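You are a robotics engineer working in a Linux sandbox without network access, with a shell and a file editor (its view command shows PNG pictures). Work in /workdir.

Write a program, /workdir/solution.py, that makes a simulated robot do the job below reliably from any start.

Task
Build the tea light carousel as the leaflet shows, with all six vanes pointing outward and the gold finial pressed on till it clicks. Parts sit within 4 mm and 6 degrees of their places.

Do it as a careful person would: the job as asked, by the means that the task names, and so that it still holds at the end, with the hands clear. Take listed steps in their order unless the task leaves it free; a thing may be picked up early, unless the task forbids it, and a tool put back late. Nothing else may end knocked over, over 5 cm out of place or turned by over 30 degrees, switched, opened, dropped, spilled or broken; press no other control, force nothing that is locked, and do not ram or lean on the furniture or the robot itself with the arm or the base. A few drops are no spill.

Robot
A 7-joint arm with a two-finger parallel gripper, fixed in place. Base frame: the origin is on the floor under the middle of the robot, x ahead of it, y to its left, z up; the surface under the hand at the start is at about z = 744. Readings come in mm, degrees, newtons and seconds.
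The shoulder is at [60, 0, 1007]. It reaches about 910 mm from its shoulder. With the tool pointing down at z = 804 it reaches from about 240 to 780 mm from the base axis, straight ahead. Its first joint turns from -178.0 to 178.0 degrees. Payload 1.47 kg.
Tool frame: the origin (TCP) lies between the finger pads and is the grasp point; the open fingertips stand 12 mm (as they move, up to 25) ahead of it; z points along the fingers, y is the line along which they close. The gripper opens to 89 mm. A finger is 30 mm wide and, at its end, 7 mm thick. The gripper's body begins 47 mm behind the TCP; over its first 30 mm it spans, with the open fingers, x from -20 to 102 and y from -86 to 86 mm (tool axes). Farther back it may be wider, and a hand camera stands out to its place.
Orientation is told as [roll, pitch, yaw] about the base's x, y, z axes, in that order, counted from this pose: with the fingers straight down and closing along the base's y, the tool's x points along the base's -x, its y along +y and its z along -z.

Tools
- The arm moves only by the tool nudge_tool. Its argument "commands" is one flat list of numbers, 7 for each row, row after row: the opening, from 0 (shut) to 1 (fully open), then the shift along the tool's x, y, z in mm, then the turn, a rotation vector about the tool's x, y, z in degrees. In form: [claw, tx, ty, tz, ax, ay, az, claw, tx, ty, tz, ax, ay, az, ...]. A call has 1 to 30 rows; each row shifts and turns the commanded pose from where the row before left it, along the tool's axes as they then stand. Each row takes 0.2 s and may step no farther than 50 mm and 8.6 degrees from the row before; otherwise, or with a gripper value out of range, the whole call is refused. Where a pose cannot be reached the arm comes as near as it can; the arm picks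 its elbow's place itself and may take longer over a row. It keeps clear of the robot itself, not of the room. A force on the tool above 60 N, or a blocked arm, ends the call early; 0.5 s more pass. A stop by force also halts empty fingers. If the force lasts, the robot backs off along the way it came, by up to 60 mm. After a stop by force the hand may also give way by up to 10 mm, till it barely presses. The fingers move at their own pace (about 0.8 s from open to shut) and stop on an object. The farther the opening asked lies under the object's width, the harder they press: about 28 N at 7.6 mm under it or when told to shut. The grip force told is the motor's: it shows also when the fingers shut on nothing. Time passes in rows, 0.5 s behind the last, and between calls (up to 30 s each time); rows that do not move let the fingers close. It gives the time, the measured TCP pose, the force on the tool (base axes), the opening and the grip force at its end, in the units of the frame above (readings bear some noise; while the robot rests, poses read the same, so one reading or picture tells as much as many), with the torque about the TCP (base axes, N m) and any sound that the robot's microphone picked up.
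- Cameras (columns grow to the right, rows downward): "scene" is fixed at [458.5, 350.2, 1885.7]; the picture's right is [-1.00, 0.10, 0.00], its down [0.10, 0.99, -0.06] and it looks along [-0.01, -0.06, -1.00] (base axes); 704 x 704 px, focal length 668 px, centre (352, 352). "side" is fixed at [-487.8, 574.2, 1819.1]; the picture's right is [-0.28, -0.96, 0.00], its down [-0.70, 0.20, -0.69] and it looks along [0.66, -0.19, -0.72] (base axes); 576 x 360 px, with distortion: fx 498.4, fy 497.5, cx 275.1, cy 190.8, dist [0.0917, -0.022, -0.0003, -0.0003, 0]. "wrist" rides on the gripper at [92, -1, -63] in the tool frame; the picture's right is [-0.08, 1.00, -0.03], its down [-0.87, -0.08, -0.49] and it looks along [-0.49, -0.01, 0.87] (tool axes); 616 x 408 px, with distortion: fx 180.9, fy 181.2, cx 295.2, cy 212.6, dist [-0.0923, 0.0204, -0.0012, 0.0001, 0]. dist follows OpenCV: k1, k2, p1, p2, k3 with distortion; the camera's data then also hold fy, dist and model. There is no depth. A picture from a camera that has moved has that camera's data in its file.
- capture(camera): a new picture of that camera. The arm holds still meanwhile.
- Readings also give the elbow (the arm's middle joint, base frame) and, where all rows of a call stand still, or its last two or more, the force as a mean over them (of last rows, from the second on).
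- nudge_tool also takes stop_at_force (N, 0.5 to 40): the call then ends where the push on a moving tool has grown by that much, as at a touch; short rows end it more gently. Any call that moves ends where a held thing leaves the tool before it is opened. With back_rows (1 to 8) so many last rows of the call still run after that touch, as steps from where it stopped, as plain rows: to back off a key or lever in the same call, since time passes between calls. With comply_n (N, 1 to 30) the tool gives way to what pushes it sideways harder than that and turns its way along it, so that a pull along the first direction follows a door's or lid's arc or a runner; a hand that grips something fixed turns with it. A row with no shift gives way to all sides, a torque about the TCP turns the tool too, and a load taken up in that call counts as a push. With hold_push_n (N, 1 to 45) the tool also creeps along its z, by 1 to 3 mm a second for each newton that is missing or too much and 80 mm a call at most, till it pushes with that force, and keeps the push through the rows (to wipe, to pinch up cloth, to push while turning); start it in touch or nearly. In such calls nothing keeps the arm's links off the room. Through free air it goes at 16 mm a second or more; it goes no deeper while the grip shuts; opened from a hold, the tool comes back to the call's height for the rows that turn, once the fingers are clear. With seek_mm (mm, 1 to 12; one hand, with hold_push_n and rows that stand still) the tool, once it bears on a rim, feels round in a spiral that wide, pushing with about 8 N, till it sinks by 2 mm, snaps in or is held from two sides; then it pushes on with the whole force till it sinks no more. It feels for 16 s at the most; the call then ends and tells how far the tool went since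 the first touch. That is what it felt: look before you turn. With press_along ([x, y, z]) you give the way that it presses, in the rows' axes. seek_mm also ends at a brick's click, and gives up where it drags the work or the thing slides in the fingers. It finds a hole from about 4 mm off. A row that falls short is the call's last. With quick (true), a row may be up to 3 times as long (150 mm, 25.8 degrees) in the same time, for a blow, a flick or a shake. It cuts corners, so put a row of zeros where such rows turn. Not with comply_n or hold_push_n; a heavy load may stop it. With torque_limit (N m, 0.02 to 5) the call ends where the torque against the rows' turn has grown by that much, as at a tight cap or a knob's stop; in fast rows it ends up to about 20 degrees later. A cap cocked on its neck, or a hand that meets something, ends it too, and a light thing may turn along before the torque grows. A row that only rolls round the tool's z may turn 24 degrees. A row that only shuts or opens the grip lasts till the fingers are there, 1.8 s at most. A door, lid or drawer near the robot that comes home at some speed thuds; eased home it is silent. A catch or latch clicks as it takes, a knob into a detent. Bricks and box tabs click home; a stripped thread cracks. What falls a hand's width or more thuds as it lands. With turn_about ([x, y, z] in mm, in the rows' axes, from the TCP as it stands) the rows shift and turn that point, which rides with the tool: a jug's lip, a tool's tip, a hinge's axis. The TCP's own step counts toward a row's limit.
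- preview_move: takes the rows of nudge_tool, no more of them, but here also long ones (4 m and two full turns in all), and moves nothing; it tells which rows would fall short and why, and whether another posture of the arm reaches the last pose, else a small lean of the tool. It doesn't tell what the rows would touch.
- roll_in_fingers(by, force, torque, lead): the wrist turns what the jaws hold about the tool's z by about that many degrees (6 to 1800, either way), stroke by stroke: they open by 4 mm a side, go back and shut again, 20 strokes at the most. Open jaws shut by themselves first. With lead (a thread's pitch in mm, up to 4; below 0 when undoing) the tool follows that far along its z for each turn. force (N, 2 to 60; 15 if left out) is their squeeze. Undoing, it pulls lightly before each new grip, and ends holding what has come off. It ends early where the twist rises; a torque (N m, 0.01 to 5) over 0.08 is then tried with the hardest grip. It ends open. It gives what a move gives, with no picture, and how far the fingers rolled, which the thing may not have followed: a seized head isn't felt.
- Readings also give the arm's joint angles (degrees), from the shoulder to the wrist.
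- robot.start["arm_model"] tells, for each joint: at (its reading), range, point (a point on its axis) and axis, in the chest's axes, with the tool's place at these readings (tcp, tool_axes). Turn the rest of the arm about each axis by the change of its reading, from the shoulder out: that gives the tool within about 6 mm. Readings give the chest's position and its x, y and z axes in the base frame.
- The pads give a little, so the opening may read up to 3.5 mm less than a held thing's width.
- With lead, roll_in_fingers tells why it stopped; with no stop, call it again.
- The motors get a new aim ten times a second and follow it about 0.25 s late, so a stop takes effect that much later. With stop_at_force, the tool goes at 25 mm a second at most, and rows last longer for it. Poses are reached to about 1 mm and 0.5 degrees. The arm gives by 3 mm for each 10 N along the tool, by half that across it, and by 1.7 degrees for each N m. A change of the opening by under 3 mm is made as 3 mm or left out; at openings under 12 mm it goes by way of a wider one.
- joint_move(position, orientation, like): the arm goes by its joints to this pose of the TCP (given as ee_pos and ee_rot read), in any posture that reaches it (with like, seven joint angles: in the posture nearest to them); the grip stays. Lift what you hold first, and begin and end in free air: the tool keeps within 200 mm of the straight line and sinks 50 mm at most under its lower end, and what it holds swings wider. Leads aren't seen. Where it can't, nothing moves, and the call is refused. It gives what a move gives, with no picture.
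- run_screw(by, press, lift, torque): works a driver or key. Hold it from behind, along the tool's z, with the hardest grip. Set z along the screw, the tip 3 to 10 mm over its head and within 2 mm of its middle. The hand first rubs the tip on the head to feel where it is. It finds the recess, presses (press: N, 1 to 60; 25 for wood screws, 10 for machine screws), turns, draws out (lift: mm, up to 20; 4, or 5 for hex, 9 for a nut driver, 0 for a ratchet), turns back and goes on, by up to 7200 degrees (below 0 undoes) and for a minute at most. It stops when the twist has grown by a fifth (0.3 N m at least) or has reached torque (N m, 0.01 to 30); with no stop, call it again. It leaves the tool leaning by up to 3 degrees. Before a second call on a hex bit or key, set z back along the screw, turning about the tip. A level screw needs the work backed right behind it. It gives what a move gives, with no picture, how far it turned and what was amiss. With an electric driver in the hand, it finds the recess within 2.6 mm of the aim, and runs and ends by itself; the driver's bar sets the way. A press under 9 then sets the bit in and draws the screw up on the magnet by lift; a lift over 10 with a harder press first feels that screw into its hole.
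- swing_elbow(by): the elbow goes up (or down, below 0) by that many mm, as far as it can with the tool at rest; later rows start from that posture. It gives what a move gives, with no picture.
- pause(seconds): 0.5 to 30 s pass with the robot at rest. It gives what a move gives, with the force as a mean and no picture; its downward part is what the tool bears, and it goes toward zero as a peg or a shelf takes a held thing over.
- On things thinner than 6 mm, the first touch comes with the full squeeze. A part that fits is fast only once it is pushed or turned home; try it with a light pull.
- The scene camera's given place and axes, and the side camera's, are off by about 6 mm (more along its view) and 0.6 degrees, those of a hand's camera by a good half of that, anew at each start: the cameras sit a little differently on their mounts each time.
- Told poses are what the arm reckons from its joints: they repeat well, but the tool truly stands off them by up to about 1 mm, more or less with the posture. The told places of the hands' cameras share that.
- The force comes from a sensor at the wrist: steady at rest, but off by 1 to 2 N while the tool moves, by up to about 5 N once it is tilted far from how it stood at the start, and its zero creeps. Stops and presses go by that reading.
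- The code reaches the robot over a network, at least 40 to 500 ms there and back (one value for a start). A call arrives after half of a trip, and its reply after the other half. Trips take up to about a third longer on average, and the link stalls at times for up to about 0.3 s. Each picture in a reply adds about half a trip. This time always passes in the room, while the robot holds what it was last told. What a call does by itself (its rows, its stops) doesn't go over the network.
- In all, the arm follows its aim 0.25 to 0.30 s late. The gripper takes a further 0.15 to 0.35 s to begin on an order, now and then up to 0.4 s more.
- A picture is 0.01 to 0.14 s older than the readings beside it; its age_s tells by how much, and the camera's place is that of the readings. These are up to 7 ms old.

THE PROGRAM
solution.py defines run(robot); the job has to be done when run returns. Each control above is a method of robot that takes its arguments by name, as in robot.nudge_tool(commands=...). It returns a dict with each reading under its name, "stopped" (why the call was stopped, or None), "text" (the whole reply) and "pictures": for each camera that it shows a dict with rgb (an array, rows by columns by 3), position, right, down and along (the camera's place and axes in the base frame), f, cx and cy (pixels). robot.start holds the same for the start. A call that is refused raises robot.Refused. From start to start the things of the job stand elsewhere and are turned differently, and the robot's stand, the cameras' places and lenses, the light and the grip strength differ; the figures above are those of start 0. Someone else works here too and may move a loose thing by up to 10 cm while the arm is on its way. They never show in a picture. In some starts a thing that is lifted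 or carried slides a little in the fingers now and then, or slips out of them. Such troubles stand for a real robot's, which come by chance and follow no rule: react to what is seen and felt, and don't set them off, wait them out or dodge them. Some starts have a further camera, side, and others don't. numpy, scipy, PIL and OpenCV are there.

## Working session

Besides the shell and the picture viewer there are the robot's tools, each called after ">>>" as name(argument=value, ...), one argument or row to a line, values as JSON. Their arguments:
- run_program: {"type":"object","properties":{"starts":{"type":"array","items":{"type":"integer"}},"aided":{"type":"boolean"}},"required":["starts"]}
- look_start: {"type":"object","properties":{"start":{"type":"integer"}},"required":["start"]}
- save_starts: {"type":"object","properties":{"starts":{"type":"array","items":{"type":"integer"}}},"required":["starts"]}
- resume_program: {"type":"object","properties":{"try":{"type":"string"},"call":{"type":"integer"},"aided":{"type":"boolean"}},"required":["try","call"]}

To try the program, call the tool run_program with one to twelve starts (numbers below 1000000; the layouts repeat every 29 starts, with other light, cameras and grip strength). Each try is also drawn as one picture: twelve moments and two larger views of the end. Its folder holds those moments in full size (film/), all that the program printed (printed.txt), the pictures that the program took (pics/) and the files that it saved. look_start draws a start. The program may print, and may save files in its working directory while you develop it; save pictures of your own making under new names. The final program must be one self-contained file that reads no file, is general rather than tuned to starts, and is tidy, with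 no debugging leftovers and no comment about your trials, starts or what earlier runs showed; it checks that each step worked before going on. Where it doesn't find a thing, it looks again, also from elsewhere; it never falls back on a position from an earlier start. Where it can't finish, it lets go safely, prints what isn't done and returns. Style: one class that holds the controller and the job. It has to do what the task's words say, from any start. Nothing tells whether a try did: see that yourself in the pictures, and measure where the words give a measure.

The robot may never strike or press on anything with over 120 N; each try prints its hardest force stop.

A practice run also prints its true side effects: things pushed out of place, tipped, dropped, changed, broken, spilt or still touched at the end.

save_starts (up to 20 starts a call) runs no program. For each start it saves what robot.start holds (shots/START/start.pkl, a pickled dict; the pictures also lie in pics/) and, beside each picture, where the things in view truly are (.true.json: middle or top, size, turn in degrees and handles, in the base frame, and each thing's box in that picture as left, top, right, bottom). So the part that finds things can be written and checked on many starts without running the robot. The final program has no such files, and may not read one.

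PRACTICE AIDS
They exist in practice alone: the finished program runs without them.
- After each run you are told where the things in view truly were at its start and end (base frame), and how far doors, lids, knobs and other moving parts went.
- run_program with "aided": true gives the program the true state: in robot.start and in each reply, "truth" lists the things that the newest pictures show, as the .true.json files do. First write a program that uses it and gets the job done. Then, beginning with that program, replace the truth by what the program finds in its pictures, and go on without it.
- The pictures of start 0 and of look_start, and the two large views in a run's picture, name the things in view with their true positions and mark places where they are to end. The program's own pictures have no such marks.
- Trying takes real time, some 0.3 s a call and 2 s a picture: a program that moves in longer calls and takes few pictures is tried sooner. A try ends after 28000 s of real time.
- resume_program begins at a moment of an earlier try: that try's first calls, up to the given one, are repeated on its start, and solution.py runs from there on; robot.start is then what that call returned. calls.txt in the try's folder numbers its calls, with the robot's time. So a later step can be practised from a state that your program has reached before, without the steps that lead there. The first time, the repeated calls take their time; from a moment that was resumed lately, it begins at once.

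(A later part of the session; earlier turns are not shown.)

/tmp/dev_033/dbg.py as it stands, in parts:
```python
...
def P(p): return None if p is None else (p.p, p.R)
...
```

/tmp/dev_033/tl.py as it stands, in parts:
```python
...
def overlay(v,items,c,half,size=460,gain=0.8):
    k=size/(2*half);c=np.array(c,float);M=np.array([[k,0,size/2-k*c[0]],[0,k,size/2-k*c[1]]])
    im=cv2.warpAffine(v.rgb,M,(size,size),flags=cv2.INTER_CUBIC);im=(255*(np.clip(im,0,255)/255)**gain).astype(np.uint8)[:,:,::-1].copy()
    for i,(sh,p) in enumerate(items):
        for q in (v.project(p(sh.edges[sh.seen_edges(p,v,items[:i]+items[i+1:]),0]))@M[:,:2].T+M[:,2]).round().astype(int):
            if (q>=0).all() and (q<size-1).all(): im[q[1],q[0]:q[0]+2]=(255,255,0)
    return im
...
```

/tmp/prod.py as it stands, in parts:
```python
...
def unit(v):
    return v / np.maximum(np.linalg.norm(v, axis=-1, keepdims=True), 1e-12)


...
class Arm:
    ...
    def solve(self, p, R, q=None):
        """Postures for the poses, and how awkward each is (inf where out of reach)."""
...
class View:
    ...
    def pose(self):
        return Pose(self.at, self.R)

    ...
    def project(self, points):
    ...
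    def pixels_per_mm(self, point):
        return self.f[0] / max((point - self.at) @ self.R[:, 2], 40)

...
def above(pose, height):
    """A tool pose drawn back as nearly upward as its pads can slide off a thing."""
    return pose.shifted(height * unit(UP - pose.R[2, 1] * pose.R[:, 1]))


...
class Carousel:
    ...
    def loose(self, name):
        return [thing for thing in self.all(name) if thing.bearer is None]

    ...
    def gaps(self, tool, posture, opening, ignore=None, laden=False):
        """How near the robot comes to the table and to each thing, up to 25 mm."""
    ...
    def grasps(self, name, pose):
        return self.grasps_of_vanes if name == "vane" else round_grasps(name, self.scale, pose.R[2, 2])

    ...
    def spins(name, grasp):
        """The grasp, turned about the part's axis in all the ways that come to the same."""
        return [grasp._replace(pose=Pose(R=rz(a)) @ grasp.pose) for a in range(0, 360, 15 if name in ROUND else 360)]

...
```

>>> run_program(
  starts=[72,73,74,75,76,77,87,88,89,90,91,92],
)

```text
start 72: the program ran to its end; ended at 1325 s after 618 calls; force stops 0; side effects: none; picture: runs/035_start72/film.png
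truly, at the start (base frame, mm): carousel base middle [557.0, 183.0, 768.0], turned -54.0 degrees; tea light middle [251.0, 200.0, 751.0], turned 91.0 degrees; tea light middle [541.0, -197.0, 751.0], turned 144.0 degrees; tea light middle [702.0, -10.0, 751.0], turned 43.0 degrees; tea light middle [731.0, -59.0, 751.0], turned 0.0 degrees; carousel spindle middle [612.0, -48.0, 847.0], turned -31.0 degrees; turntable middle [348.0, 172.0, 757.0], turned -134.0 degrees; fir tree middle [609.0, -237.0, 771.0], turned -131.0 degrees; fir tree middle [669.0, -127.0, 771.0], turned 58.0 degrees; fir tree middle [653.0, 62.0, 771.0], turned 104.0 degrees; fir tree middle [819.0, -191.0, 771.0], turned 77.0 degrees; vane hub middle [513.0, -104.0, 751.0], turned 64.0 degrees; wooden vane middle [486.0, 462.0, 751.0], turned -56.0 degrees; wooden vane middle [415.0, 624.0, 751.0], turned -173.0 degrees; wooden vane middle [223.0, 339.0, 751.0], turned 127.0 degrees; wooden vane middle [417.0, 386.0, 769.0], turned 31.0 degrees
truly, at the end (base frame, mm): carousel base middle [557.0, 183.0, 768.0], turned -54.0 degrees; tea light middle [638.0, 171.0, 771.0], turned 158.0 degrees; tea light middle [570.0, 264.0, 771.0], turned 151.0 degrees; tea light middle [545.0, 103.0, 771.0], turned -58.0 degrees; tea light middle [477.0, 196.0, 771.0], turned 111.0 degrees; carousel spindle middle [557.0, 183.0, 861.0], turned 4.0 degrees; turntable middle [558.0, 183.0, 814.0], turned -115.0 degrees; fir tree middle [572.0, 213.0, 835.0], turned 27.0 degrees; fir tree middle [544.0, 153.0, 834.0], turned -116.0 degrees; fir tree middle [588.0, 169.0, 834.0], turned 138.0 degrees; fir tree middle [528.0, 197.0, 835.0], turned 37.0 degrees; vane hub middle [558.0, 183.0, 938.0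], turned 36.0 degrees; wooden vane middle [551.0, 248.0, 946.0], turned 96.0 degrees; wooden vane middle [505.0, 145.0, 945.0], turned -144.0 degrees; wooden vane middle [564.0, 119.0, 946.0], turned -84.0 degrees; wooden vane middle [616.0, 157.0, 945.0], turned -24.0 degrees

start 73: the program ran to its end; ended at 1100 s after 596 calls; force stops 0; side effects: none; picture: runs/035_start73/film.png
truly, at the start (base frame, mm): carousel base middle [458.0, -161.0, 768.0], turned -96.0 degrees; tea light middle [517.0, -405.0, 752.0], turned 47.0 degrees; tea light middle [363.0, -484.0, 752.0], turned -179.0 degrees; tea light middle [264.0, -476.0, 752.0], turned -151.0 degrees; tea light middle [288.0, -598.0, 752.0], turned -44.0 degrees; carousel spindle middle [439.0, -361.0, 847.0], turned -127.0 degrees; turntable middle [395.0, 82.0, 757.0], turned -85.0 degrees; fir tree middle [617.0, -240.0, 771.0], turned 105.0 degrees; fir tree middle [368.0, -551.0, 771.0], turned -172.0 degrees; fir tree middle [272.0, -531.0, 771.0], turned 98.0 degrees; fir tree middle [413.0, -416.0, 771.0], turned -30.0 degrees; vane hub middle [269.0, -378.0, 752.0], turned 160.0 degrees; wooden vane middle [641.0, 188.0, 770.0], turned -22.0 degrees; wooden vane middle [642.0, 287.0, 751.0], turned 151.0 degrees; wooden vane middle [603.0, 94.0, 770.0], turned -22.0 degrees; wooden vane middle [644.0, -42.0, 751.0], turned 91.0 degrees
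truly, at the end (base frame, mm): carousel base middle [458.0, -161.0, 768.0], turned -96.0 degrees; tea light middle [395.0, -211.0, 771.0], turned 9.0 degrees; tea light middle [521.0, -111.0, 771.0], turned -153.0 degrees; tea light middle [508.0, -224.0, 771.0], turned -129.0 degrees; tea light middle [408.0, -98.0, 771.0], turned 37.0 degrees; carousel spindle middle [459.0, -160.0, 860.0], turned -97.0 degrees; turntable middle [459.0, -161.0, 814.0], turned -160.0 degrees; fir tree middle [490.0, -149.0, 834.0], turned -144.0 degrees; fir tree middle [428.0, -171.0, 835.0], turned -18.0 degrees; fir tree middle [448.0, -130.0, 834.0], turned -47.0 degrees; fir tree middle [470.0, -191.0, 834.0], turned 19.0 degrees; vane hub middle [460.0, -160.0, 937.0], turned -51.0 degrees; wooden vane middle [484.0, -100.0, 944.0], turned 69.0 degrees; wooden vane middle [397.0, -170.0, 946.0], turned -171.0 degrees; wooden vane middle [420.0, -110.0, 945.0], turned 129.0 degrees; wooden vane middle [501.0, -210.0, 944.0], turned -51.0 degrees

start 74: the program ran to its end; ended at 1271 s after 650 calls; force stops 0; side effects: none; picture: runs/035_start74/film.png
truly, at the start (base frame, mm): carousel base middle [419.0, 192.0, 768.0], turned -96.0 degrees; tea light middle [549.0, -286.0, 752.0], turned -97.0 degrees; tea light middle [538.0, -92.0, 752.0], turned 157.0 degrees; tea light middle [235.0, 260.0, 752.0], turned -47.0 degrees; tea light middle [603.0, 146.0, 752.0], turned 152.0 degrees; carousel spindle middle [499.0, 47.0, 848.0], turned 163.0 degrees; turntable middle [245.0, 377.0, 758.0], turned 176.0 degrees; fir tree middle [339.0, -72.0, 772.0], turned 169.0 degrees; fir tree middle [760.0, -137.0, 772.0], turned -174.0 degrees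; fir tree middle [276.0, -2.0, 772.0], turned -50.0 degrees; fir tree middle [458.0, -224.0, 772.0], turned -46.0 degrees; vane hub middle [471.0, -103.0, 752.0], turned -51.0 degrees; wooden vane middle [668.0, 475.0, 751.0], turned -24.0 degrees; wooden vane middle [523.0, 578.0, 751.0], turned 72.0 degrees; wooden vane middle [340.0, 713.0, 751.0], turned 109.0 degrees; wooden vane middle [446.0, 439.0, 770.0], turned 7.0 degrees
truly, at the end (base frame, mm): carousel base middle [419.0, 192.0, 768.0], turned -96.0 degrees; tea light middle [356.0, 141.0, 771.0], turned -86.0 degrees; tea light middle [470.0, 129.0, 771.0], turned -151.0 degrees; tea light middle [481.0, 244.0, 771.0], turned 52.0 degrees; tea light middle [367.0, 255.0, 771.0], turned 163.0 degrees; carousel spindle middle [419.0, 192.0, 861.0], turned 129.0 degrees; turntable middle [419.0, 193.0, 815.0], turned 158.0 degrees; fir tree middle [450.0, 180.0, 835.0], turned 94.0 degrees; fir tree middle [407.0, 162.0, 835.0], turned -154.0 degrees; fir tree middle [431.0, 224.0, 835.0], turned -11.0 degrees; fir tree middle [388.0, 205.0, 835.0], turned 126.0 degrees; vane hub middle [419.0, 193.0, 938.0], turned 98.0 degrees; wooden vane middle [368.0, 153.0, 947.0], turned -142.0 degrees; wooden vane middle [479.0, 168.0, 946.0], turned -22.0 degrees; wooden vane middle [411.0, 257.0, 946.0], turned 98.0 degrees; wooden vane middle [428.0, 129.0, 946.0], turned -82.0 degrees

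start 75: the program ran to its end; ended at 1080 s after 582 calls; force stops 0; side effects: none; picture: runs/035_start75/film.png
truly, at the start (base frame, mm): carousel base middle [439.0, -73.0, 762.0], turned -97.0 degrees; tea light middle [240.0, -82.0, 745.0], turned 89.0 degrees; tea light middle [226.0, -180.0, 745.0], turned 36.0 degrees; tea light middle [277.0, -3.0, 745.0], turned -98.0 degrees; tea light middle [576.0, -396.0, 745.0], turned -5.0 degrees; carousel spindle middle [358.0, -231.0, 846.0], turned -70.0 degrees; turntable middle [379.0, 138.0, 751.0], turned -115.0 degrees; fir tree middle [234.0, -407.0, 767.0], turned -148.0 degrees; fir tree middle [590.0, -304.0, 767.0], turned -147.0 degrees; fir tree middle [428.0, -484.0, 767.0], turned -66.0 degrees; fir tree middle [460.0, -349.0, 767.0], turned 20.0 degrees; vane hub middle [281.0, 272.0, 745.0], turned 160.0 degrees; wooden vane middle [657.0, 308.0, 744.0], turned 121.0 degrees; wooden vane middle [628.0, 105.0, 744.0], turned 84.0 degrees; wooden vane middle [502.0, 422.0, 744.0], turned -43.0 degrees; wooden vane middle [362.0, 300.0, 744.0], turned 94.0 degrees
truly, at the end (base frame, mm): carousel base middle [439.0, -73.0, 762.0], turned -97.0 degrees; tea light middle [507.0, -20.0, 765.0], turned 95.0 degrees; tea light middle [371.0, -124.0, 765.0], turned 59.0 degrees; tea light middle [491.0, -140.0, 765.0], turned -156.0 degrees; tea light middle [386.0, -5.0, 765.0], turned 59.0 degrees; carousel spindle middle [439.0, -72.0, 860.0], turned -125.0 degrees; turntable middle [439.0, -73.0, 812.0], turned 37.0 degrees; fir tree middle [461.0, -101.0, 833.0], turned -142.0 degrees; fir tree middle [418.0, -45.0, 833.0], turned 88.0 degrees; fir tree middle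 [412.0, -94.0, 833.0], turned 121.0 degrees; fir tree middle [467.0, -52.0, 833.0], turned 117.0 degrees; vane hub middle [440.0, -72.0, 941.0], turned 54.0 degrees; wooden vane middle [372.0, -65.0, 950.0], turned 174.0 degrees; wooden vane middle [412.0, -10.0, 949.0], turned 114.0 degrees; wooden vane middle [399.0, -127.0, 949.0], turned -126.0 degrees; wooden vane middle [507.0, -80.0, 949.0], turned -6.0 degrees

start 76: the program ran to its end; ended at 1169 s after 668 calls; force stops 0; side effects: none; picture: runs/035_start76/film.png
truly, at the start (base frame, mm): carousel base middle [489.0, 231.0, 766.0], turned -33.0 degrees; tea light middle [726.0, 209.0, 750.0], turned 1.0 degrees; tea light middle [512.0, -21.0, 750.0], turned 60.0 degrees; tea light middle [607.0, 116.0, 750.0], turned 153.0 degrees; tea light middle [359.0, 136.0, 750.0], turned -78.0 degrees; carousel spindle middle [669.0, 19.0, 844.0], turned -156.0 degrees; turntable middle [298.0, 270.0, 756.0], turned 144.0 degrees; fir tree middle [599.0, -23.0, 770.0], turned -57.0 degrees; fir tree middle [707.0, -99.0, 770.0], turned 45.0 degrees; fir tree middle [711.0, -50.0, 770.0], turned 19.0 degrees; fir tree middle [811.0, 1.0, 770.0], turned 138.0 degrees; vane hub middle [667.0, -230.0, 750.0], turned 52.0 degrees; wooden vane middle [266.0, 606.0, 750.0], turned 57.0 degrees; wooden vane middle [430.0, 654.0, 750.0], turned 137.0 degrees; wooden vane middle [660.0, 332.0, 750.0], turned -73.0 degrees; wooden vane middle [424.0, 481.0, 768.0], turned 47.0 degrees
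truly, at the end (base frame, mm): carousel base middle [489.0, 231.0, 766.0], turned -33.0 degrees; tea light middle [411.0, 215.0, 769.0], turned -78.0 degrees; tea light middle [505.0, 153.0, 769.0], turned 44.0 degrees; tea light middle [474.0, 309.0, 769.0], turned 165.0 degrees; tea light middle [567.0, 248.0, 769.0], turned 14.0 degrees; carousel spindle middle [489.0, 231.0, 857.0], turned -56.0 degrees; turntable middle [489.0, 232.0, 812.0], turned 158.0 degrees; fir tree middle [501.0, 262.0, 832.0], turned -101.0 degrees; fir tree middle [459.0, 244.0, 832.0], turned -51.0 degrees; fir tree middle [519.0, 220.0, 832.0], turned -76.0 degrees; fir tree middle [477.0, 202.0, 832.0], turned 159.0 degrees; vane hub middle [489.0, 232.0, 932.0], turned 171.0 degrees; wooden vane middle [427.0, 241.0, 940.0], turned 171.0 degrees; wooden vane middle [449.0, 183.0, 940.0], turned -129.0 degrees; wooden vane middle [466.0, 291.0, 940.0], turned 111.0 degrees; wooden vane middle [511.0, 173.0, 940.0], turned -69.0 degrees

start 77: the program ran to its end; ended at 1147 s after 660 calls; force stops 0; side effects: none; picture: runs/035_start77/film.png
truly, at the start (base frame, mm): carousel base middle [393.0, 145.0, 772.0], turned 48.0 degrees; tea light middle [357.0, -167.0, 756.0], turned -28.0 degrees; tea light middle [506.0, -188.0, 756.0], turned 107.0 degrees; tea light middle [678.0, -107.0, 756.0], turned -96.0 degrees; tea light middle [358.0, 657.0, 756.0], turned 77.0 degrees; carousel spindle middle [586.0, -41.0, 852.0], turned 111.0 degrees; turntable middle [329.0, 337.0, 762.0], turned -52.0 degrees; fir tree middle [485.0, -123.0, 776.0], turned 3.0 degrees; fir tree middle [741.0, -110.0, 776.0], turned -153.0 degrees; fir tree middle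 [516.0, -9.0, 776.0], turned -22.0 degrees; fir tree middle [664.0, 119.0, 776.0], turned 146.0 degrees; vane hub middle [340.0, -65.0, 756.0], turned -90.0 degrees; wooden vane middle [261.0, 533.0, 755.0], turned 60.0 degrees; wooden vane middle [543.0, 651.0, 755.0], turned 81.0 degrees; wooden vane middle [281.0, 426.0, 755.0], turned -180.0 degrees; wooden vane middle [654.0, 489.0, 755.0], turned -50.0 degrees
truly, at the end (base frame, mm): carousel base middle [393.0, 145.0, 772.0], turned 48.0 degrees; tea light middle [474.0, 149.0, 775.0], turned 51.0 degrees; tea light middle [388.0, 226.0, 775.0], turned 34.0 degrees; tea light middle [397.0, 63.0, 775.0], turned -75.0 degrees; tea light middle [311.0, 140.0, 775.0], turned 171.0 degrees; carousel spindle middle [393.0, 145.0, 865.0], turned 92.0 degrees; turntable middle [393.0, 145.0, 819.0], turned -119.0 degrees; fir tree middle [408.0, 174.0, 839.0], turned 63.0 degrees; fir tree middle [376.0, 116.0, 839.0], turned -152.0 degrees; fir tree middle [422.0, 129.0, 839.0], turned -128.0 degrees; fir tree middle [363.0, 161.0, 839.0], turned 26.0 degrees; vane hub middle [393.0, 146.0, 942.0], turned 2.0 degrees; wooden vane middle [328.0, 144.0, 951.0], turned -178.0 degrees; wooden vane middle [363.0, 89.0, 951.0], turned -118.0 degrees; wooden vane middle [424.0, 203.0, 950.0], turned 62.0 degrees; wooden vane middle [359.0, 201.0, 950.0], turned 122.0 degrees

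start 87: the program ran to its end; ended at 1108 s after 626 calls; force stops 0; side effects: none; picture: runs/035_start87/film.png
truly, at the start (base frame, mm): carousel base middle [418.0, 219.0, 769.0], turned -71.0 degrees; tea light middle [286.0, 710.0, 752.0], turned -26.0 degrees; tea light middle [449.0, 18.0, 752.0], turned -109.0 degrees; tea light middle [868.0, 24.0, 752.0], turned -70.0 degrees; tea light middle [615.0, 198.0, 752.0], turned -45.0 degrees; carousel spindle middle [569.0, 131.0, 853.0], turned -31.0 degrees; turntable middle [228.0, 334.0, 758.0], turned -15.0 degrees; fir tree middle [707.0, 64.0, 773.0], turned -44.0 degrees; fir tree middle [678.0, 128.0, 773.0], turned -19.0 degrees; fir tree middle [578.0, -57.0, 773.0], turned -152.0 degrees; fir tree middle [539.0, -118.0, 773.0], turned -157.0 degrees; vane hub middle [392.0, 47.0, 752.0], turned 62.0 degrees; wooden vane middle [155.0, 420.0, 751.0], turned -158.0 degrees; wooden vane middle [84.0, 518.0, 751.0], turned -166.0 degrees; wooden vane middle [628.0, 296.0, 751.0], turned -69.0 degrees; wooden vane middle [308.0, 493.0, 771.0], turned 41.0 degrees
truly, at the end (base frame, mm): carousel base middle [418.0, 219.0, 769.0], turned -71.0 degrees; tea light middle [343.0, 257.0, 772.0], turned -156.0 degrees; tea light middle [456.0, 295.0, 772.0], turned -1.0 degrees; tea light middle [381.0, 143.0, 772.0], turned 39.0 degrees; tea light middle [495.0, 182.0, 772.0], turned 18.0 degrees; carousel spindle middle [419.0, 219.0, 867.0], turned -83.0 degrees; turntable middle [419.0, 219.0, 818.0], turned 170.0 degrees; fir tree middle [385.0, 225.0, 839.0], turned -145.0 degrees; fir tree middle [413.0, 185.0, 839.0], turned 154.0 degrees; fir tree middle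 [425.0, 253.0, 839.0], turned -57.0 degrees; fir tree middle [453.0, 213.0, 839.0], turned -124.0 degrees; vane hub middle [419.0, 220.0, 947.0], turned 4.0 degrees; wooden vane middle [449.0, 280.0, 955.0], turned 64.0 degrees; wooden vane middle [389.0, 159.0, 956.0], turned -116.0 degrees; wooden vane middle [457.0, 164.0, 955.0], turned -56.0 degrees; wooden vane middle [381.0, 276.0, 955.0], turned 124.0 degrees

start 88: the program ran to its end; ended at 1525 s after 823 calls; force stops 0; side effects: none; picture: runs/035_start88/film.png
truly, at the start (base frame, mm): carousel base middle [492.0, 111.0, 767.0], turned -98.0 degrees; tea light middle [298.0, -192.0, 750.0], turned -135.0 degrees; tea light middle [429.0, -369.0, 750.0], turned -98.0 degrees; tea light middle [421.0, -276.0, 750.0], turned -154.0 degrees; tea light middle [601.0, -405.0, 750.0], turned -43.0 degrees; carousel spindle middle [449.0, -111.0, 849.0], turned -30.0 degrees; turntable middle [387.0, 374.0, 756.0], turned 145.0 degrees; fir tree middle [703.0, 152.0, 771.0], turned -23.0 degrees; fir tree middle [663.0, 102.0, 771.0], turned -75.0 degrees; fir tree middle [342.0, -288.0, 771.0], turned -164.0 degrees; fir tree middle [505.0, -294.0, 771.0], turned -105.0 degrees; vane hub middle [625.0, 605.0, 750.0], turned 86.0 degrees; wooden vane middle [665.0, 255.0, 749.0], turned 72.0 degrees; wooden vane middle [410.0, 572.0, 749.0], turned 120.0 degrees; wooden vane middle [606.0, 454.0, 755.0], turned 77.0 degrees; wooden vane middle [343.0, 193.0, 749.0], turned -83.0 degrees
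truly, at the end (base frame, mm): carousel base middle [492.0, 111.0, 767.0], turned -98.0 degrees; tea light middle [559.0, 160.0, 770.0], turned -69.0 degrees; tea light middle [541.0, 44.0, 770.0], turned -49.0 degrees; tea light middle [442.0, 178.0, 770.0], turned 57.0 degrees; tea light middle [425.0, 61.0, 770.0], turned -29.0 degrees; carousel spindle middle [494.0, 111.0, 863.0], turned -53.0 degrees; turntable middle [493.0, 111.0, 815.0], turned 53.0 degrees; fir tree middle [473.0, 84.0, 836.0], turned 92.0 degrees; fir tree middle [514.0, 138.0, 835.0], turned 83.0 degrees; fir tree middle [521.0, 90.0, 835.0], turned 129.0 degrees; fir tree middle [466.0, 131.0, 836.0], turned 70.0 degrees; vane hub middle [496.0, 110.0, 942.0], turned 54.0 degrees; wooden vane middle [523.0, 50.0, 949.0], turned -66.0 degrees; wooden vane middle [535.0, 164.0, 949.0], turned 54.0 degrees; wooden vane middle [577.0, 310.0, 749.0], turned 69.0 degrees; wooden vane middle [562.0, 103.0, 948.0], turned -6.0 degrees

start 89: the program ran to its end; ended at 1105 s after 650 calls; force stops 0; side effects: none; picture: runs/035_start89/film.png
truly, at the start (base frame, mm): carousel base middle [518.0, -104.0, 768.0], turned 119.0 degrees; tea light middle [581.0, -396.0, 752.0], turned -168.0 degrees; tea light middle [327.0, -212.0, 752.0], turned -51.0 degrees; tea light middle [575.0, -538.0, 752.0], turned 161.0 degrees; tea light middle [318.0, -388.0, 752.0], turned -121.0 degrees; carousel spindle middle [538.0, -311.0, 847.0], turned 167.0 degrees; turntable middle [286.0, -23.0, 758.0], turned 46.0 degrees; fir tree middle [362.0, -348.0, 772.0], turned 120.0 degrees; fir tree middle [312.0, -142.0, 772.0], turned 123.0 degrees; fir tree middle [431.0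, -349.0, 772.0], turned -55.0 degrees; fir tree middle [375.0, -573.0, 772.0], turned 130.0 degrees; vane hub middle [328.0, 189.0, 752.0], turned 131.0 degrees; wooden vane middle [366.0, 102.0, 751.0], turned 161.0 degrees; wooden vane middle [317.0, 317.0, 751.0], turned 124.0 degrees; wooden vane middle [438.0, 435.0, 751.0], turned 90.0 degrees; wooden vane middle [603.0, 228.0, 751.0], turned -84.0 degrees
truly, at the end (base frame, mm): carousel base middle [518.0, -104.0, 768.0], turned 119.0 degrees; tea light middle [496.0, -181.0, 771.0], turned -92.0 degrees; tea light middle [595.0, -126.0, 771.0], turned 41.0 degrees; tea light middle [440.0, -82.0, 771.0], turned 166.0 degrees; tea light middle [539.0, -26.0, 771.0], turned -99.0 degrees; carousel spindle middle [518.0, -104.0, 860.0], turned -166.0 degrees; turntable middle [518.0, -104.0, 814.0], turned -60.0 degrees; fir tree middle [535.0, -132.0, 834.0], turned 151.0 degrees; fir tree middle [546.0, -87.0, 834.0], turned -132.0 degrees; fir tree middle [502.0, -75.0, 834.0], turned 132.0 degrees; fir tree middle [490.0, -120.0, 834.0], turned 153.0 degrees; vane hub middle [518.0, -104.0, 936.0], turned 1.0 degrees; wooden vane middle [551.0, -159.0, 944.0], turned -59.0 degrees; wooden vane middle [550.0, -48.0, 944.0], turned 61.0 degrees; wooden vane middle [487.0, -160.0, 944.0], turned -119.0 degrees; wooden vane middle [486.0, -49.0, 944.0], turned 121.0 degrees

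start 90: the program ran to its end; ended at 1212 s after 686 calls; force stops 0; side effects: none; picture: runs/035_start90/film.png
truly, at the start (base frame, mm): carousel base middle [273.0, 329.0, 755.0], turned -142.0 degrees; tea light middle [452.0, 183.0, 739.0], turned -180.0 degrees; tea light middle [517.0, 405.0, 739.0], turned -65.0 degrees; tea light middle [627.0, 448.0, 739.0], turned -89.0 degrees; tea light middle [759.0, 125.0, 739.0], turned 117.0 degrees; carousel spindle middle [494.0, 267.0, 837.0], turned 114.0 degrees; turntable middle [101.0, 470.0, 745.0], turned 169.0 degrees; fir tree middle [478.0, 496.0, 759.0], turned 76.0 degrees; fir tree middle [384.0, 161.0, 759.0], turned 8.0 degrees; fir tree middle [621.0, 246.0, 759.0], turned -80.0 degrees; fir tree middle [588.0, 324.0, 759.0], turned 24.0 degrees; vane hub middle [1.0, 499.0, 739.0], turned 59.0 degrees; wooden vane middle [125.0, 792.0, 738.0], turned 70.0 degrees; wooden vane middle [-83.0, 734.0, 738.0], turned 77.0 degrees; wooden vane middle [177.0, 674.0, 738.0], turned -113.0 degrees; wooden vane middle [-98.0, 587.0, 738.0], turned -109.0 degrees
truly, at the end (base frame, mm): carousel base middle [273.0, 329.0, 755.0], turned -142.0 degrees; tea light middle [283.0, 411.0, 758.0], turned 174.0 degrees; tea light middle [356.0, 319.0, 758.0], turned -98.0 degrees; tea light middle [263.0, 247.0, 758.0], turned 156.0 degrees; tea light middle [191.0, 339.0, 758.0], turned -96.0 degrees; carousel spindle middle [273.0, 329.0, 850.0], turned 125.0 degrees; turntable middle [273.0, 329.0, 803.0], turned -170.0 degrees; fir tree middle [279.0, 296.0, 823.0], turned -170.0 degrees; fir tree middle [267.0, 362.0, 823.0], turned 107.0 degrees; fir tree middle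 [306.0, 335.0, 823.0], turned -160.0 degrees; fir tree middle [240.0, 323.0, 823.0], turned -116.0 degrees; vane hub middle [273.0, 329.0, 929.0], turned 115.0 degrees; wooden vane middle [236.0, 275.0, 937.0], turned -125.0 degrees; wooden vane middle [339.0, 323.0, 937.0], turned -5.0 degrees; wooden vane middle [245.0, 388.0, 937.0], turned 115.0 degrees; wooden vane middle [311.0, 383.0, 937.0], turned 55.0 degrees

start 91: the program ran to its end; ended at 1285 s after 640 calls; force stops 0; side effects: none; picture: runs/035_start91/film.png
truly, at the start (base frame, mm): carousel base middle [595.0, 297.0, 755.0], turned -50.0 degrees; tea light middle [708.0, 19.0, 738.0], turned 155.0 degrees; tea light middle [301.0, 267.0, 738.0], turned 11.0 degrees; tea light middle [781.0, -103.0, 738.0], turned 23.0 degrees; tea light middle [371.0, 223.0, 738.0], turned 124.0 degrees; carousel spindle middle [642.0, 141.0, 837.0], turned -31.0 degrees; turntable middle [270.0, 366.0, 744.0], turned -26.0 degrees; fir tree middle [778.0, 188.0, 759.0], turned 85.0 degrees; fir tree middle [494.0, -21.0, 759.0], turned -60.0 degrees; fir tree middle [584.0, -18.0, 759.0], turned -98.0 degrees; fir tree middle [416.0, 75.0, 759.0], turned -173.0 degrees; vane hub middle [434.0, 263.0, 738.0], turned 150.0 degrees; wooden vane middle [412.0, 632.0, 737.0], turned 74.0 degrees; wooden vane middle [123.0, 577.0, 737.0], turned -68.0 degrees; wooden vane middle [272.0, 752.0, 737.0], turned 72.0 degrees; wooden vane middle [237.0, 500.0, 737.0], turned 33.0 degrees
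truly, at the end (base frame, mm): carousel base middle [595.0, 297.0, 755.0], turned -50.0 degrees; tea light middle [588.0, 214.0, 758.0], turned 180.0 degrees; tea light middle [678.0, 291.0, 758.0], turned 22.0 degrees; tea light middle [511.0, 304.0, 758.0], turned -103.0 degrees; tea light middle [601.0, 381.0, 758.0], turned 161.0 degrees; carousel spindle middle [595.0, 299.0, 851.0], turned -30.0 degrees; turntable middle [595.0, 298.0, 803.0], turned -113.0 degrees; fir tree middle [608.0, 330.0, 823.0], turned -84.0 degrees; fir tree middle [563.0, 311.0, 824.0], turned 123.0 degrees; fir tree middle [582.0, 267.0, 825.0], turned 46.0 degrees; fir tree middle [626.0, 285.0, 824.0], turned 165.0 degrees; vane hub middle [595.0, 300.0, 931.0], turned -158.0 degrees; wooden vane middle [412.0, 632.0, 737.0], turned 74.0 degrees; wooden vane middle [543.0, 342.0, 938.0], turned 142.0 degrees; wooden vane middle [272.0, 752.0, 737.0], turned 72.0 degrees; wooden vane middle [657.0, 325.0, 936.0], turned 22.0 degrees

start 92: the program ran to its end; ended at 1040 s after 605 calls; force stops 0; side effects: none; picture: runs/035_start92/film.png
truly, at the start (base frame, mm): carousel base middle [479.0, 1.0, 762.0], turned -70.0 degrees; tea light middle [541.0, -387.0, 745.0], turned 139.0 degrees; tea light middle [395.0, -184.0, 745.0], turned -102.0 degrees; tea light middle [409.0, -313.0, 745.0], turned -158.0 degrees; tea light middle [311.0, 407.0, 745.0], turned -44.0 degrees; carousel spindle middle [611.0, -230.0, 844.0], turned 111.0 degrees; turntable middle [353.0, 203.0, 751.0], turned -81.0 degrees; fir tree middle [439.0, -194.0, 766.0], turned -98.0 degrees; fir tree middle [300.0, -166.0, 766.0], turned -160.0 degrees; fir tree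 middle [349.0, -375.0, 766.0], turned 113.0 degrees; fir tree middle [636.0, -46.0, 766.0], turned 126.0 degrees; vane hub middle [631.0, -452.0, 745.0], turned 167.0 degrees; wooden vane middle [477.0, 537.0, 744.0], turned 146.0 degrees; wooden vane middle [500.0, 373.0, 764.0], turned 8.0 degrees; wooden vane middle [508.0, 321.0, 764.0], turned 8.0 degrees; wooden vane middle [259.0, 269.0, 744.0], turned -97.0 degrees
truly, at the end (base frame, mm): carousel base middle [479.0, 1.0, 762.0], turned -70.0 degrees; tea light middle [403.0, 35.0, 765.0], turned 76.0 degrees; tea light middle [555.0, -34.0, 765.0], turned -51.0 degrees; tea light middle [514.0, 76.0, 765.0], turned -175.0 degrees; tea light middle [444.0, -75.0, 765.0], turned -21.0 degrees; carousel spindle middle [480.0, 1.0, 858.0], turned 122.0 degrees; turntable middle [480.0, 1.0, 810.0], turned -132.0 degrees; fir tree middle [458.0, -25.0, 831.0], turned 98.0 degrees; fir tree middle [503.0, 26.0, 830.0], turned -67.0 degrees; fir tree middle [455.0, 23.0, 831.0], turned 12.0 degrees; fir tree middle [505.0, -22.0, 830.0], turned 8.0 degrees; vane hub middle [481.0, 1.0, 937.0], turned 83.0 degrees; wooden vane middle [420.0, -25.0, 946.0], turned -157.0 degrees; wooden vane middle [490.0, 67.0, 945.0], turned 83.0 degrees; wooden vane middle [429.0, 41.0, 945.0], turned 143.0 degrees; wooden vane middle [534.0, -40.0, 944.0], turned -37.0 degrees
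```

```bash
cd /workdir && dev/q | cut -c1-140
```

```text
## 035_start72
turn 174 recognise turntable {} False 0.38 [349. 172. 744.] [0. 0. 0.] 1.0
turn turntable (1 to go): a turntable is not where it was seen.
fini 363 PD; vane 533 PD; vane 602 lean [ 2.3 1.52 186.04]
vane 616 lean [ -0.01 0.05 185.94]
vane END None cpu 154 real 1587
## 035_start73
tea tea light (1 to go): a tea light is not where it was seen.
vane 392 OTHERWAY vane -0.86
vane 394 OTHERWAY vane -0.86
vane vane (6 to go): the fingers missed the vane.
vane 417 travel [ 94. -29. -94. 96. -29. 94. -4.] planned [-18. 6. -0. 98. -4. 86. -24.]
vane 579 lean [ 3.07 -0.82 184.68]
vane 593 lean [ 2.38 0.44 184.85]
vane END None cpu 152 real 1449
## 035_start74
fini 354 recognise finial {} True 0.89 [202. 489. 754.] [-34.74 -3.62 -0.01] -0.0
vane 455 inhand False [ 0.2 0.01 -0.54] [-5.51 0.93 0.59]
vane 456 PD; vane 556 DRAG [628.44 494.94 762.28]
vane 572 DRAG [601.2 530.53 762.27]
vane 594 PD; vane 634 lean [ 3.33 1.22 186.16]
vane 648 lean [ 0.73 0.12 186.33]
vane END None cpu 179 real 1584
## 035_start75
 6 survey {'rack': 1}
vane 513 PD; vane 580 lean [ 0.8 0.17 195.78]
vane END None cpu 152 real 1406
## 035_start76
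hub  ! 322 left the tool [] [0.4, -0.7, 0.2]
fini 367 PD; vane 530 DRAG [650.61 374.09 761.01]
vane 546 DRAG [652.69 309.15 761.02]
vane 560 DRAG [644.78 340.53 761.02]
vane 583 PD; vane 652 lean [ 1.33 1.38 181.29]
vane 666 lean [ -0.57 0.27 181.23]
vane END None cpu 170 real 1520
## 035_start77
vane 401 PD; vane 526 feel False off [ 0.36 -0.68 3.56] F [-0.4, 0.0, 1.3]
vane 532 seat 0.82 [ 0.07 -0.13 2.72] [-0.18 4.57 0.65]
vane 537 DRAG [626.17 523.68 766.41]
vane 558 PD; vane 604 PD; vane 644 lean [ 1.79 2.3 186.73]
vane 658 lean [ 1.31 1.52 186.8 ]
vane END None cpu 168 real 1469
## 035_start87
tree 313 feel False off [-0.92 0.58 6.21] F [1.0, -0.2, 0.5]
vane 398 PD; vane 537 PD; vane 610 lean [ 1.65 0.48 194.98]
vane 624 lean [ 0.11 -0.17 194.84]
vane END None cpu 157 real 1442
## 035_start88
tea  ! 70 left the tool [] [-0.2, -0.1, -0.8]
tea 93 OTHERWAY tea light -1.0
tea 93 recognise tea light {} True 0.66 [594. 4. 757.] [-12.53 16.32 -3.49] -1.0
tea 98 OTHERWAY tea light -1.0
tea 105 PD; tea 147 recognise tea light {} True 0.81 [ 585. -197. 742.] [ 1.43 -26.65 0.01] 1.0
vane 463 recognise vane {} True 1.06 [641. -28. 749.] [ 44.22 -31.35 -11.22] -0.97
vane 471 PD; vane 513 recognise vane {} True 1.06 [ 529. -253. 760.] [22.39 -0.07 0.03] 0.86
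vane 602 DRAG [596.11 408.95 761.41]
vane 619 DRAG [581.73 360.83 760.21]
vane 635 DRAG [570.01 317.57 760.21]
vane 650 DRAG [559.02 267.81 760.2 ]
vane vane (2 to go): the vane cannot be reached.
vane 662 DRAG [559.07 267.81 760.21]
vane vane (2 to go): the vane cannot be reached.
vane 681 PD; vane 691 DRAG [559.3 267.67 760.19]
vane vane (2 to go): the vane cannot be reached.
vane 733 DRAG [558.87 267.83 760.2 ]
vane vane (1 to go): the vane cannot be reached.
vane 745 DRAG [558.95 267.83 760.2 ]
vane vane (1 to go): the vane cannot be reached.
vane 757 DRAG [558.88 267.52 760.19]
vane vane (1 to go): the vane cannot be reached.
vane 770 DRAG [558.78 267.67 760.19]
vane vane (1 to go): the vane cannot be reached.
vane 782 DRAG [558.61 267.85 760.2 ]
vane vane (1 to go): the vane cannot be reached.
vane 794 DRAG [558.55 268.3 760.21]
vane vane (1 to go): the vane cannot be reached.
vane 806 DRAG [559.2 267.65 760.22]
vane vane (1 to go): the vane cannot be reached.
vane 818 DRAG [558.89 267.73 760.22]
vane vane (1 to go): the vane cannot be reached.
vane Not done: vane (1 to go) and the steps after it.
vane END vane (1 to go) cpu 243 real 1801
## 035_start89
tea 143 feel False off [ 0.15 -0.25 7.13] F [0.5, -0.1, 0.0]
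tea 152 feel False off [ 0.65 -0.65 5.71] F [0.5, -0.1, -0.4]
tea 154 feel False off [-0.09 1. 5.61] F [0.7, 0.0, -0.4]
tea 156 feel False off [0.39 0.11 5.81] F [0.7, 0.8, 0.1]
tea 165 feel False off [-0.19 -0.84 6.31] F [0.4, -0.1, 0.2]
tea 167 feel False off [0.61 0.08 6.21] F [0.3, 0.0, 0.0]
tea 169 feel False off [ 0.48 -0.59 6.01] F [0.7, -0.5, 0.2]
tea 171 feel False off [-0.36 -0.07 5.91] F [0.0, 0.1, -0.5]
tea tea light (1 to go): the tea light did not go in.
tea 173 PD; tea  ! 176 left the tool [] [0.7, 0.4, -0.4]
tree 319 feel False off [1.44 0.41 6.77] F [-0.4, 0.5, -0.1]
tree 320 feel False off [1.04 0.31 6.47] F [-0.9, 1.1, 0.7]
vane 598 feel False off [ 0.44 -1.19 13.84] F [0.5, -0.3, -0.6]
vane 648 lean [ 1.4 0.11 185.35]
vane END None cpu 166 real 1473
## 035_start90
vane 415 PD; vane 514 DRAG [-95.09 690.72 749.25]
vane 537 PD; vane 582 PD; vane  ! 583 left the tool [] [0.0, 0.4, 0.0]
vane 606 PD; vane 624 PD; vane 638 recognise vane {} True 0.99 [609. 113. 749.] [ -0.6 -20.96 0.01] 0.86
vane 670 lean [ 0.13 2.98 189.73]
vane 684 lean [ -0.11 0.16 189.64]
vane END None cpu 178 real 1589
## 035_start91
tree tree (1 to go): there is no room to seat the tree as it is held.
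tree 302 PD; fini 379 PD; vane  ! 489 left the tool ['heard: thud'] [-0.7, -0.1, 0.4]
vane 493 feel False off [ -0.74 -0.38 -36.5 ] F [-1.0, -0.2, 0.0]
vane 504 DRAG [642.93 483.17 737.24]
vane 524 DRAG [620.89 454.1 737.19]
vane 550 recognise vane {} True 1.06 [601. 431. 737.] [95.77 21.2 -9.28] -0.97
vane 550 DRAG [601.31 431.38 737.24]
vane 566 recognise vane {} True 0.915 [577. 411. 737.] [ 6.6 21.76 -11.25] -0.97
vane 566 TURN vane 13.44
vane 585 DRAG [577.31 412.55 737.25]
vane 605 TURN vane -17.93
vane 624 DRAG [612.26 412.83 737.26]
vane Not done: vane (4 to go) and the steps after it.
vane END vane (4 to go) cpu 170 real 1585
## 035_start92
fini 362 PD; vane 589 lean [ 2.29 1.36 191.51]
vane 603 lean [ 2.12 0.75 191.39]
vane END None cpu 143 real 1364
```

```bash
cd /workdir && cat > dev/t13.py <<'EOF'
def scenes(r,s,ns,c,mm=200,size=300):
    R=Run((r,s));ims=[]
    for n0 in ns:
        n=min(n for n,e in R.L.items() if n>=n0 and e['cam']=='scene');j,v=R.at(n,'after');p=np.array([*c,j.level])
        im=overlay(v,[(t.kind.shape,t.pose) for t in j.loose('vane')],v.project(p),mm*v.pixels_per_mm(p),size);cv2.putText(im,f'{s} {n}',(3,14),0,0.5,(0,255,255));ims.append(im)
    return ims
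EOF
dev/x "
exec(open('dev/t13.py').read())
cv2.imwrite('v/a.png',mont(scenes(35,88,[25,603,620,636,800],(560,330))+scenes(35,91,[490,505,525,551,586],(590,420))+scenes(35,76,[25,531,547,561],(600,330))+scenes(35,74,[557],(600,450)),5))"
```

```text
(no output)
```

View /workdir/v/a.png

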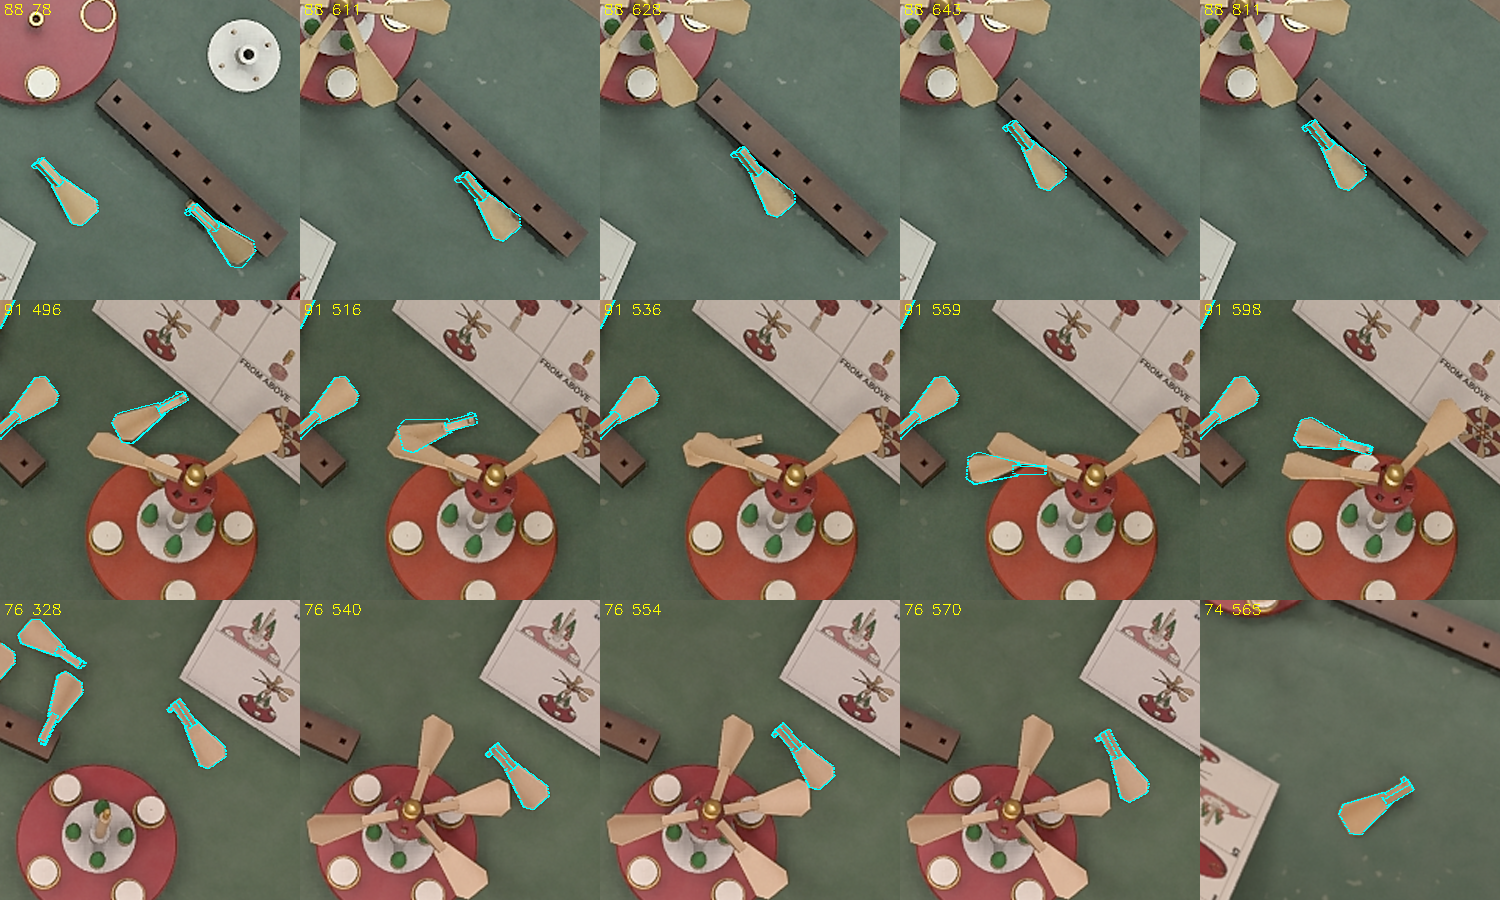

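```bash
cd /workdir && grep -l "def drag" runs/*/solution.py | cut -d/ -f2 | cut -c1-3 | uniq | tr '\n' ' '; f=$(grep -l "def drag" runs/*/solution.py | tail -1); awk '/def drag/{c++} c==1{print} c==1&&/^$/{exit}' $f; grep -c DRAG runs/*/printed.txt | grep -v ':0' | sed 's/runs\///; s/.printed.txt//' | tr '\n' ' '; for d in $(grep -l "def drag" runs/*/solution.py | cut -d/ -f2); do grep -A3 DRAG runs/$d/printed.txt | cut -c1-110 | head -12; done | head -50
```

```text
017 018 019 020 021 022     def drag_clear(self, thing):
        """Draws a hemmed-in part into the open, under a light push of the shut fingertips."""
        points = thing.pose(thing.kind.shape.edges[::3, 0])

019_start1:1 021_start11:11 022_start13:6 022_start14:6 022_start18:6 022_start19:2 023_start14:2 023_start15:4 023_start18:1 023_start9:5 024_start31:2 024_start39:1 026_start41:2 027_start61:1 034_start45:2 034_start48:1 035_start74:2 035_start76:3 035_start77:1 035_start88:14 035_start90:1 035_start91:5 496 844s DRAG [591.88 412.32 761.64]
  ! 498 stopped in row 23: touch [] [0.3, 1.1, 0.1]
498 853s   feel False off [ 0.23 -0.6   6.83] F [0.3, 1.1, 0.1]
  REFUSED 502 joint_move it found no way there; nothing moved
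499 850s DRAG [ 504.87 -268.85  752.33]
502 861s   feel True off [ 0.84 -0.01  2.53] F [0.2, 0.6, 2.2]
vane (4 to go): the fingers missed the vane.
503 864s   feel True off [ 0.24 -0.21  0.33] F [0.1, 0.3, -0.7]
--
513 878s DRAG [ 504.99 -269.02  752.33]
  ! 516 stopped in row 25: touch [] [0.2, 0.3, 2.8]
516 891s   feel False off [ 0.52 -0.17  2.73] F [0.2, 0.3, 2.8]
vane (4 to go): the arm did not get through (out of reach).
--
556 963s DRAG [ 505.04 -269.79  752.33]
vane (3 to go): the vane cannot be reached.
275 520s DRAG [621.07 293.14 747.05]
tree (3 to go): the tree cannot be reached.
276 525s   feel True off [ 0.56 -0.39  0.31] F [0.0, -0.1, -0.1]
279 529s survey {}
--
285 540s DRAG [642.31 282.17 759.92]
  ! 287 stopped in row 14: touch [] [-0.1, -0.2, 0.8]
287 547s   feel False off [-0.02  0.4  23.57] F [-0.1, -0.2, 0.8]
288 552s   feel True off [1.2 0.1 0.4] F [-0.2, 0.1, 0.3]
--
334 640s DRAG [639.79 279.73 759.92]
  ! 336 stopped in row 16: touch [] [0.1, -0.2, 0.8]
335 576s DRAG [869.59 -89.43 754.84]
  ! 338 stopped in row 26: touch [] [0.4, 0.4, 0.0]
338 586s   feel False off [-0.51  0.02 11.06] F [0.4, 0.4, 0.0]
339 591s   feel True off [ 0.2 -0.1  1.3] F [0.5, 0.1, -0.5]
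--
349 606s DRAG [870.85 -88.34 754.85]
  ! 352 stopped in row 25: touch [] [0.1, 0.0, -0.3]
352 615s   feel False off [-0.04  0.31 12.66] F [0.1, 0.0, -0.3]
353 620s   feel True off [ 0.  -0.4  0.8] F [0.7, 0.1, -0.8]
--
363 634s DRAG [871.11 -88.48 754.86]
  ! 366 stopped in row 25: touch [] [0.3, 0.2, -0.1]
330 532s DRAG [797.97  72.57 752.82]
  ! 333 stopped in row 26: touch [] [0.4, -0.4, 1.0]
333 542s   feel False off [ 0.74 -0.05 13.27] F [0.4, -0.4, 1.0]
334 546s   feel True off [ 0.4 -0.2  0.1] F [0.6, -0.3, 0.0]
--
344 560s DRAG [792.7   72.76 752.82]
  ! 347 stopped in row 24: touch [] [0.4, -0.4, 0.5]
347 569s   feel False off [ 0.79 -0.02 13.17] F [0.4, -0.4, 0.5]
348 573s   feel True off [0.1 0.  1.7] F [0.4, -0.6, 0.1]
--
```

```bash
cd /workdir && cat >> dev/t13.py <<'EOF'
def drags(runs='02[3-9] 03[4-9]'):
    for d in sorted(sum((glob.glob('/workdir/runs/%s_*'%r) for r in runs.split()),[])):
        r,s=map(int,d.split('/')[-1].split('_start'));last=None
        for l in open(d+'/printed.txt'):
            if ' DRAG ' in l:
                n=int(l.split()[0]);p=np.array(l.split('[')[1].split(']')[0].split(),float)
                if last is not None and np.linalg.norm(p-last)<5: continue
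                last=p;R=Run((r,s));j,v=R.at(max(k for k in R.L if k<=n),'after',cls=Carousel);j.calibrated=True
                yield r,s,n,j,min(j.things,key=lambda t:np.linalg.norm(t.pose.p-p))
def why(j,t):
    G=[sp for g in j.grasps(t.name,t.pose) for sp in j.spins(t.name,g)];P=[t.pose@g.pose for g in G];A=[above(p,65) for p in P]
    q,aw=j.arm.solve([p.p for p in P],[p.R for p in P]);q2,aw2=j.arm.solve([p.p for p in A],[p.R for p in A]);names=['table']+[x.name+('*' if x.bearer else '') for x in j.things if x is not t]
    ok=np.flatnonzero(np.isfinite(aw+aw2));C=Counter();bestgap=-99
    for i in ok:
        g=j.gaps(P[i],q[i],G[i].opening,t)
        if g[0]<1: C['table']+=1;continue
        g=np.minimum(g,j.gaps(A[i],q2[i],G[i].opening,t));C['+'.join(sorted({names[k] for k in np.flatnonzero(g<1)})) or 'FREE']+=1;bestgap=max(bestgap,g.min())
    return '%d/%d'%(len(ok),len(G)),dict(C.most_common(4)),round(float(bestgap),1)
def topview(j,t,extra=(),size=250,mm=220):
    im=np.full((size,size,3),40,np.uint8);k=size/2/mm;c=t.middle[:2];px=lambda p:np.round((np.asarray(p)[...,:2]-c)*[k,-k]+size/2).astype(np.int32)
    for x in sorted(j.things,key=lambda x:x.middle[2]*(x.name!='leaflet')):
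        for so in x.kind.shape.solids: cv2.fillConvexPoly(im,cv2.convexHull(px(x.pose(so.corners))),(0,255,255) if x is t else [0.7*a for a in COL.get(so.paint,(99,99,99))])
    for i,p in enumerate(extra):
        for so in t.kind.shape.solids: cv2.polylines(im,[cv2.convexHull(px(p(so.corners)))],True,[(0,255,0),(255,255,255),(255,0,255)][i%3])
    cv2.line(im,px(c+150*unit(j.arm.shoulder[:2]-c)).tolist(),px(j.arm.shoulder).tolist(),(200,200,200));return im
EOF
dev/x "
exec(open('dev/t13.py').read());ims=[]
for r,s,n,j,t in drags():
    print(r,s,n,t.name,'d%.0f'%np.hypot(*(t.pose.p-j.arm.shoulder)[:2]),'up%.2f'%t.pose.R[2,2],*why(j,t));im=topview(j,t,size=200);cv2.putText(im,f'{s} {n}',(3,14),0,0.5,(0,255,255));ims.append(im)
cv2.imwrite('v/a.png',mont(ims,8))"
```

```text
Traceback (most recent call last):
  File "<string>", line 4, in <module>
    for r,s,n,j,t in drags():
                     ~~~~~^^
  File "<string>", line 14, in drags
  File "<string>", line 32, in at
AttributeError: 'Carousel' object has no attribute 'restore'
```

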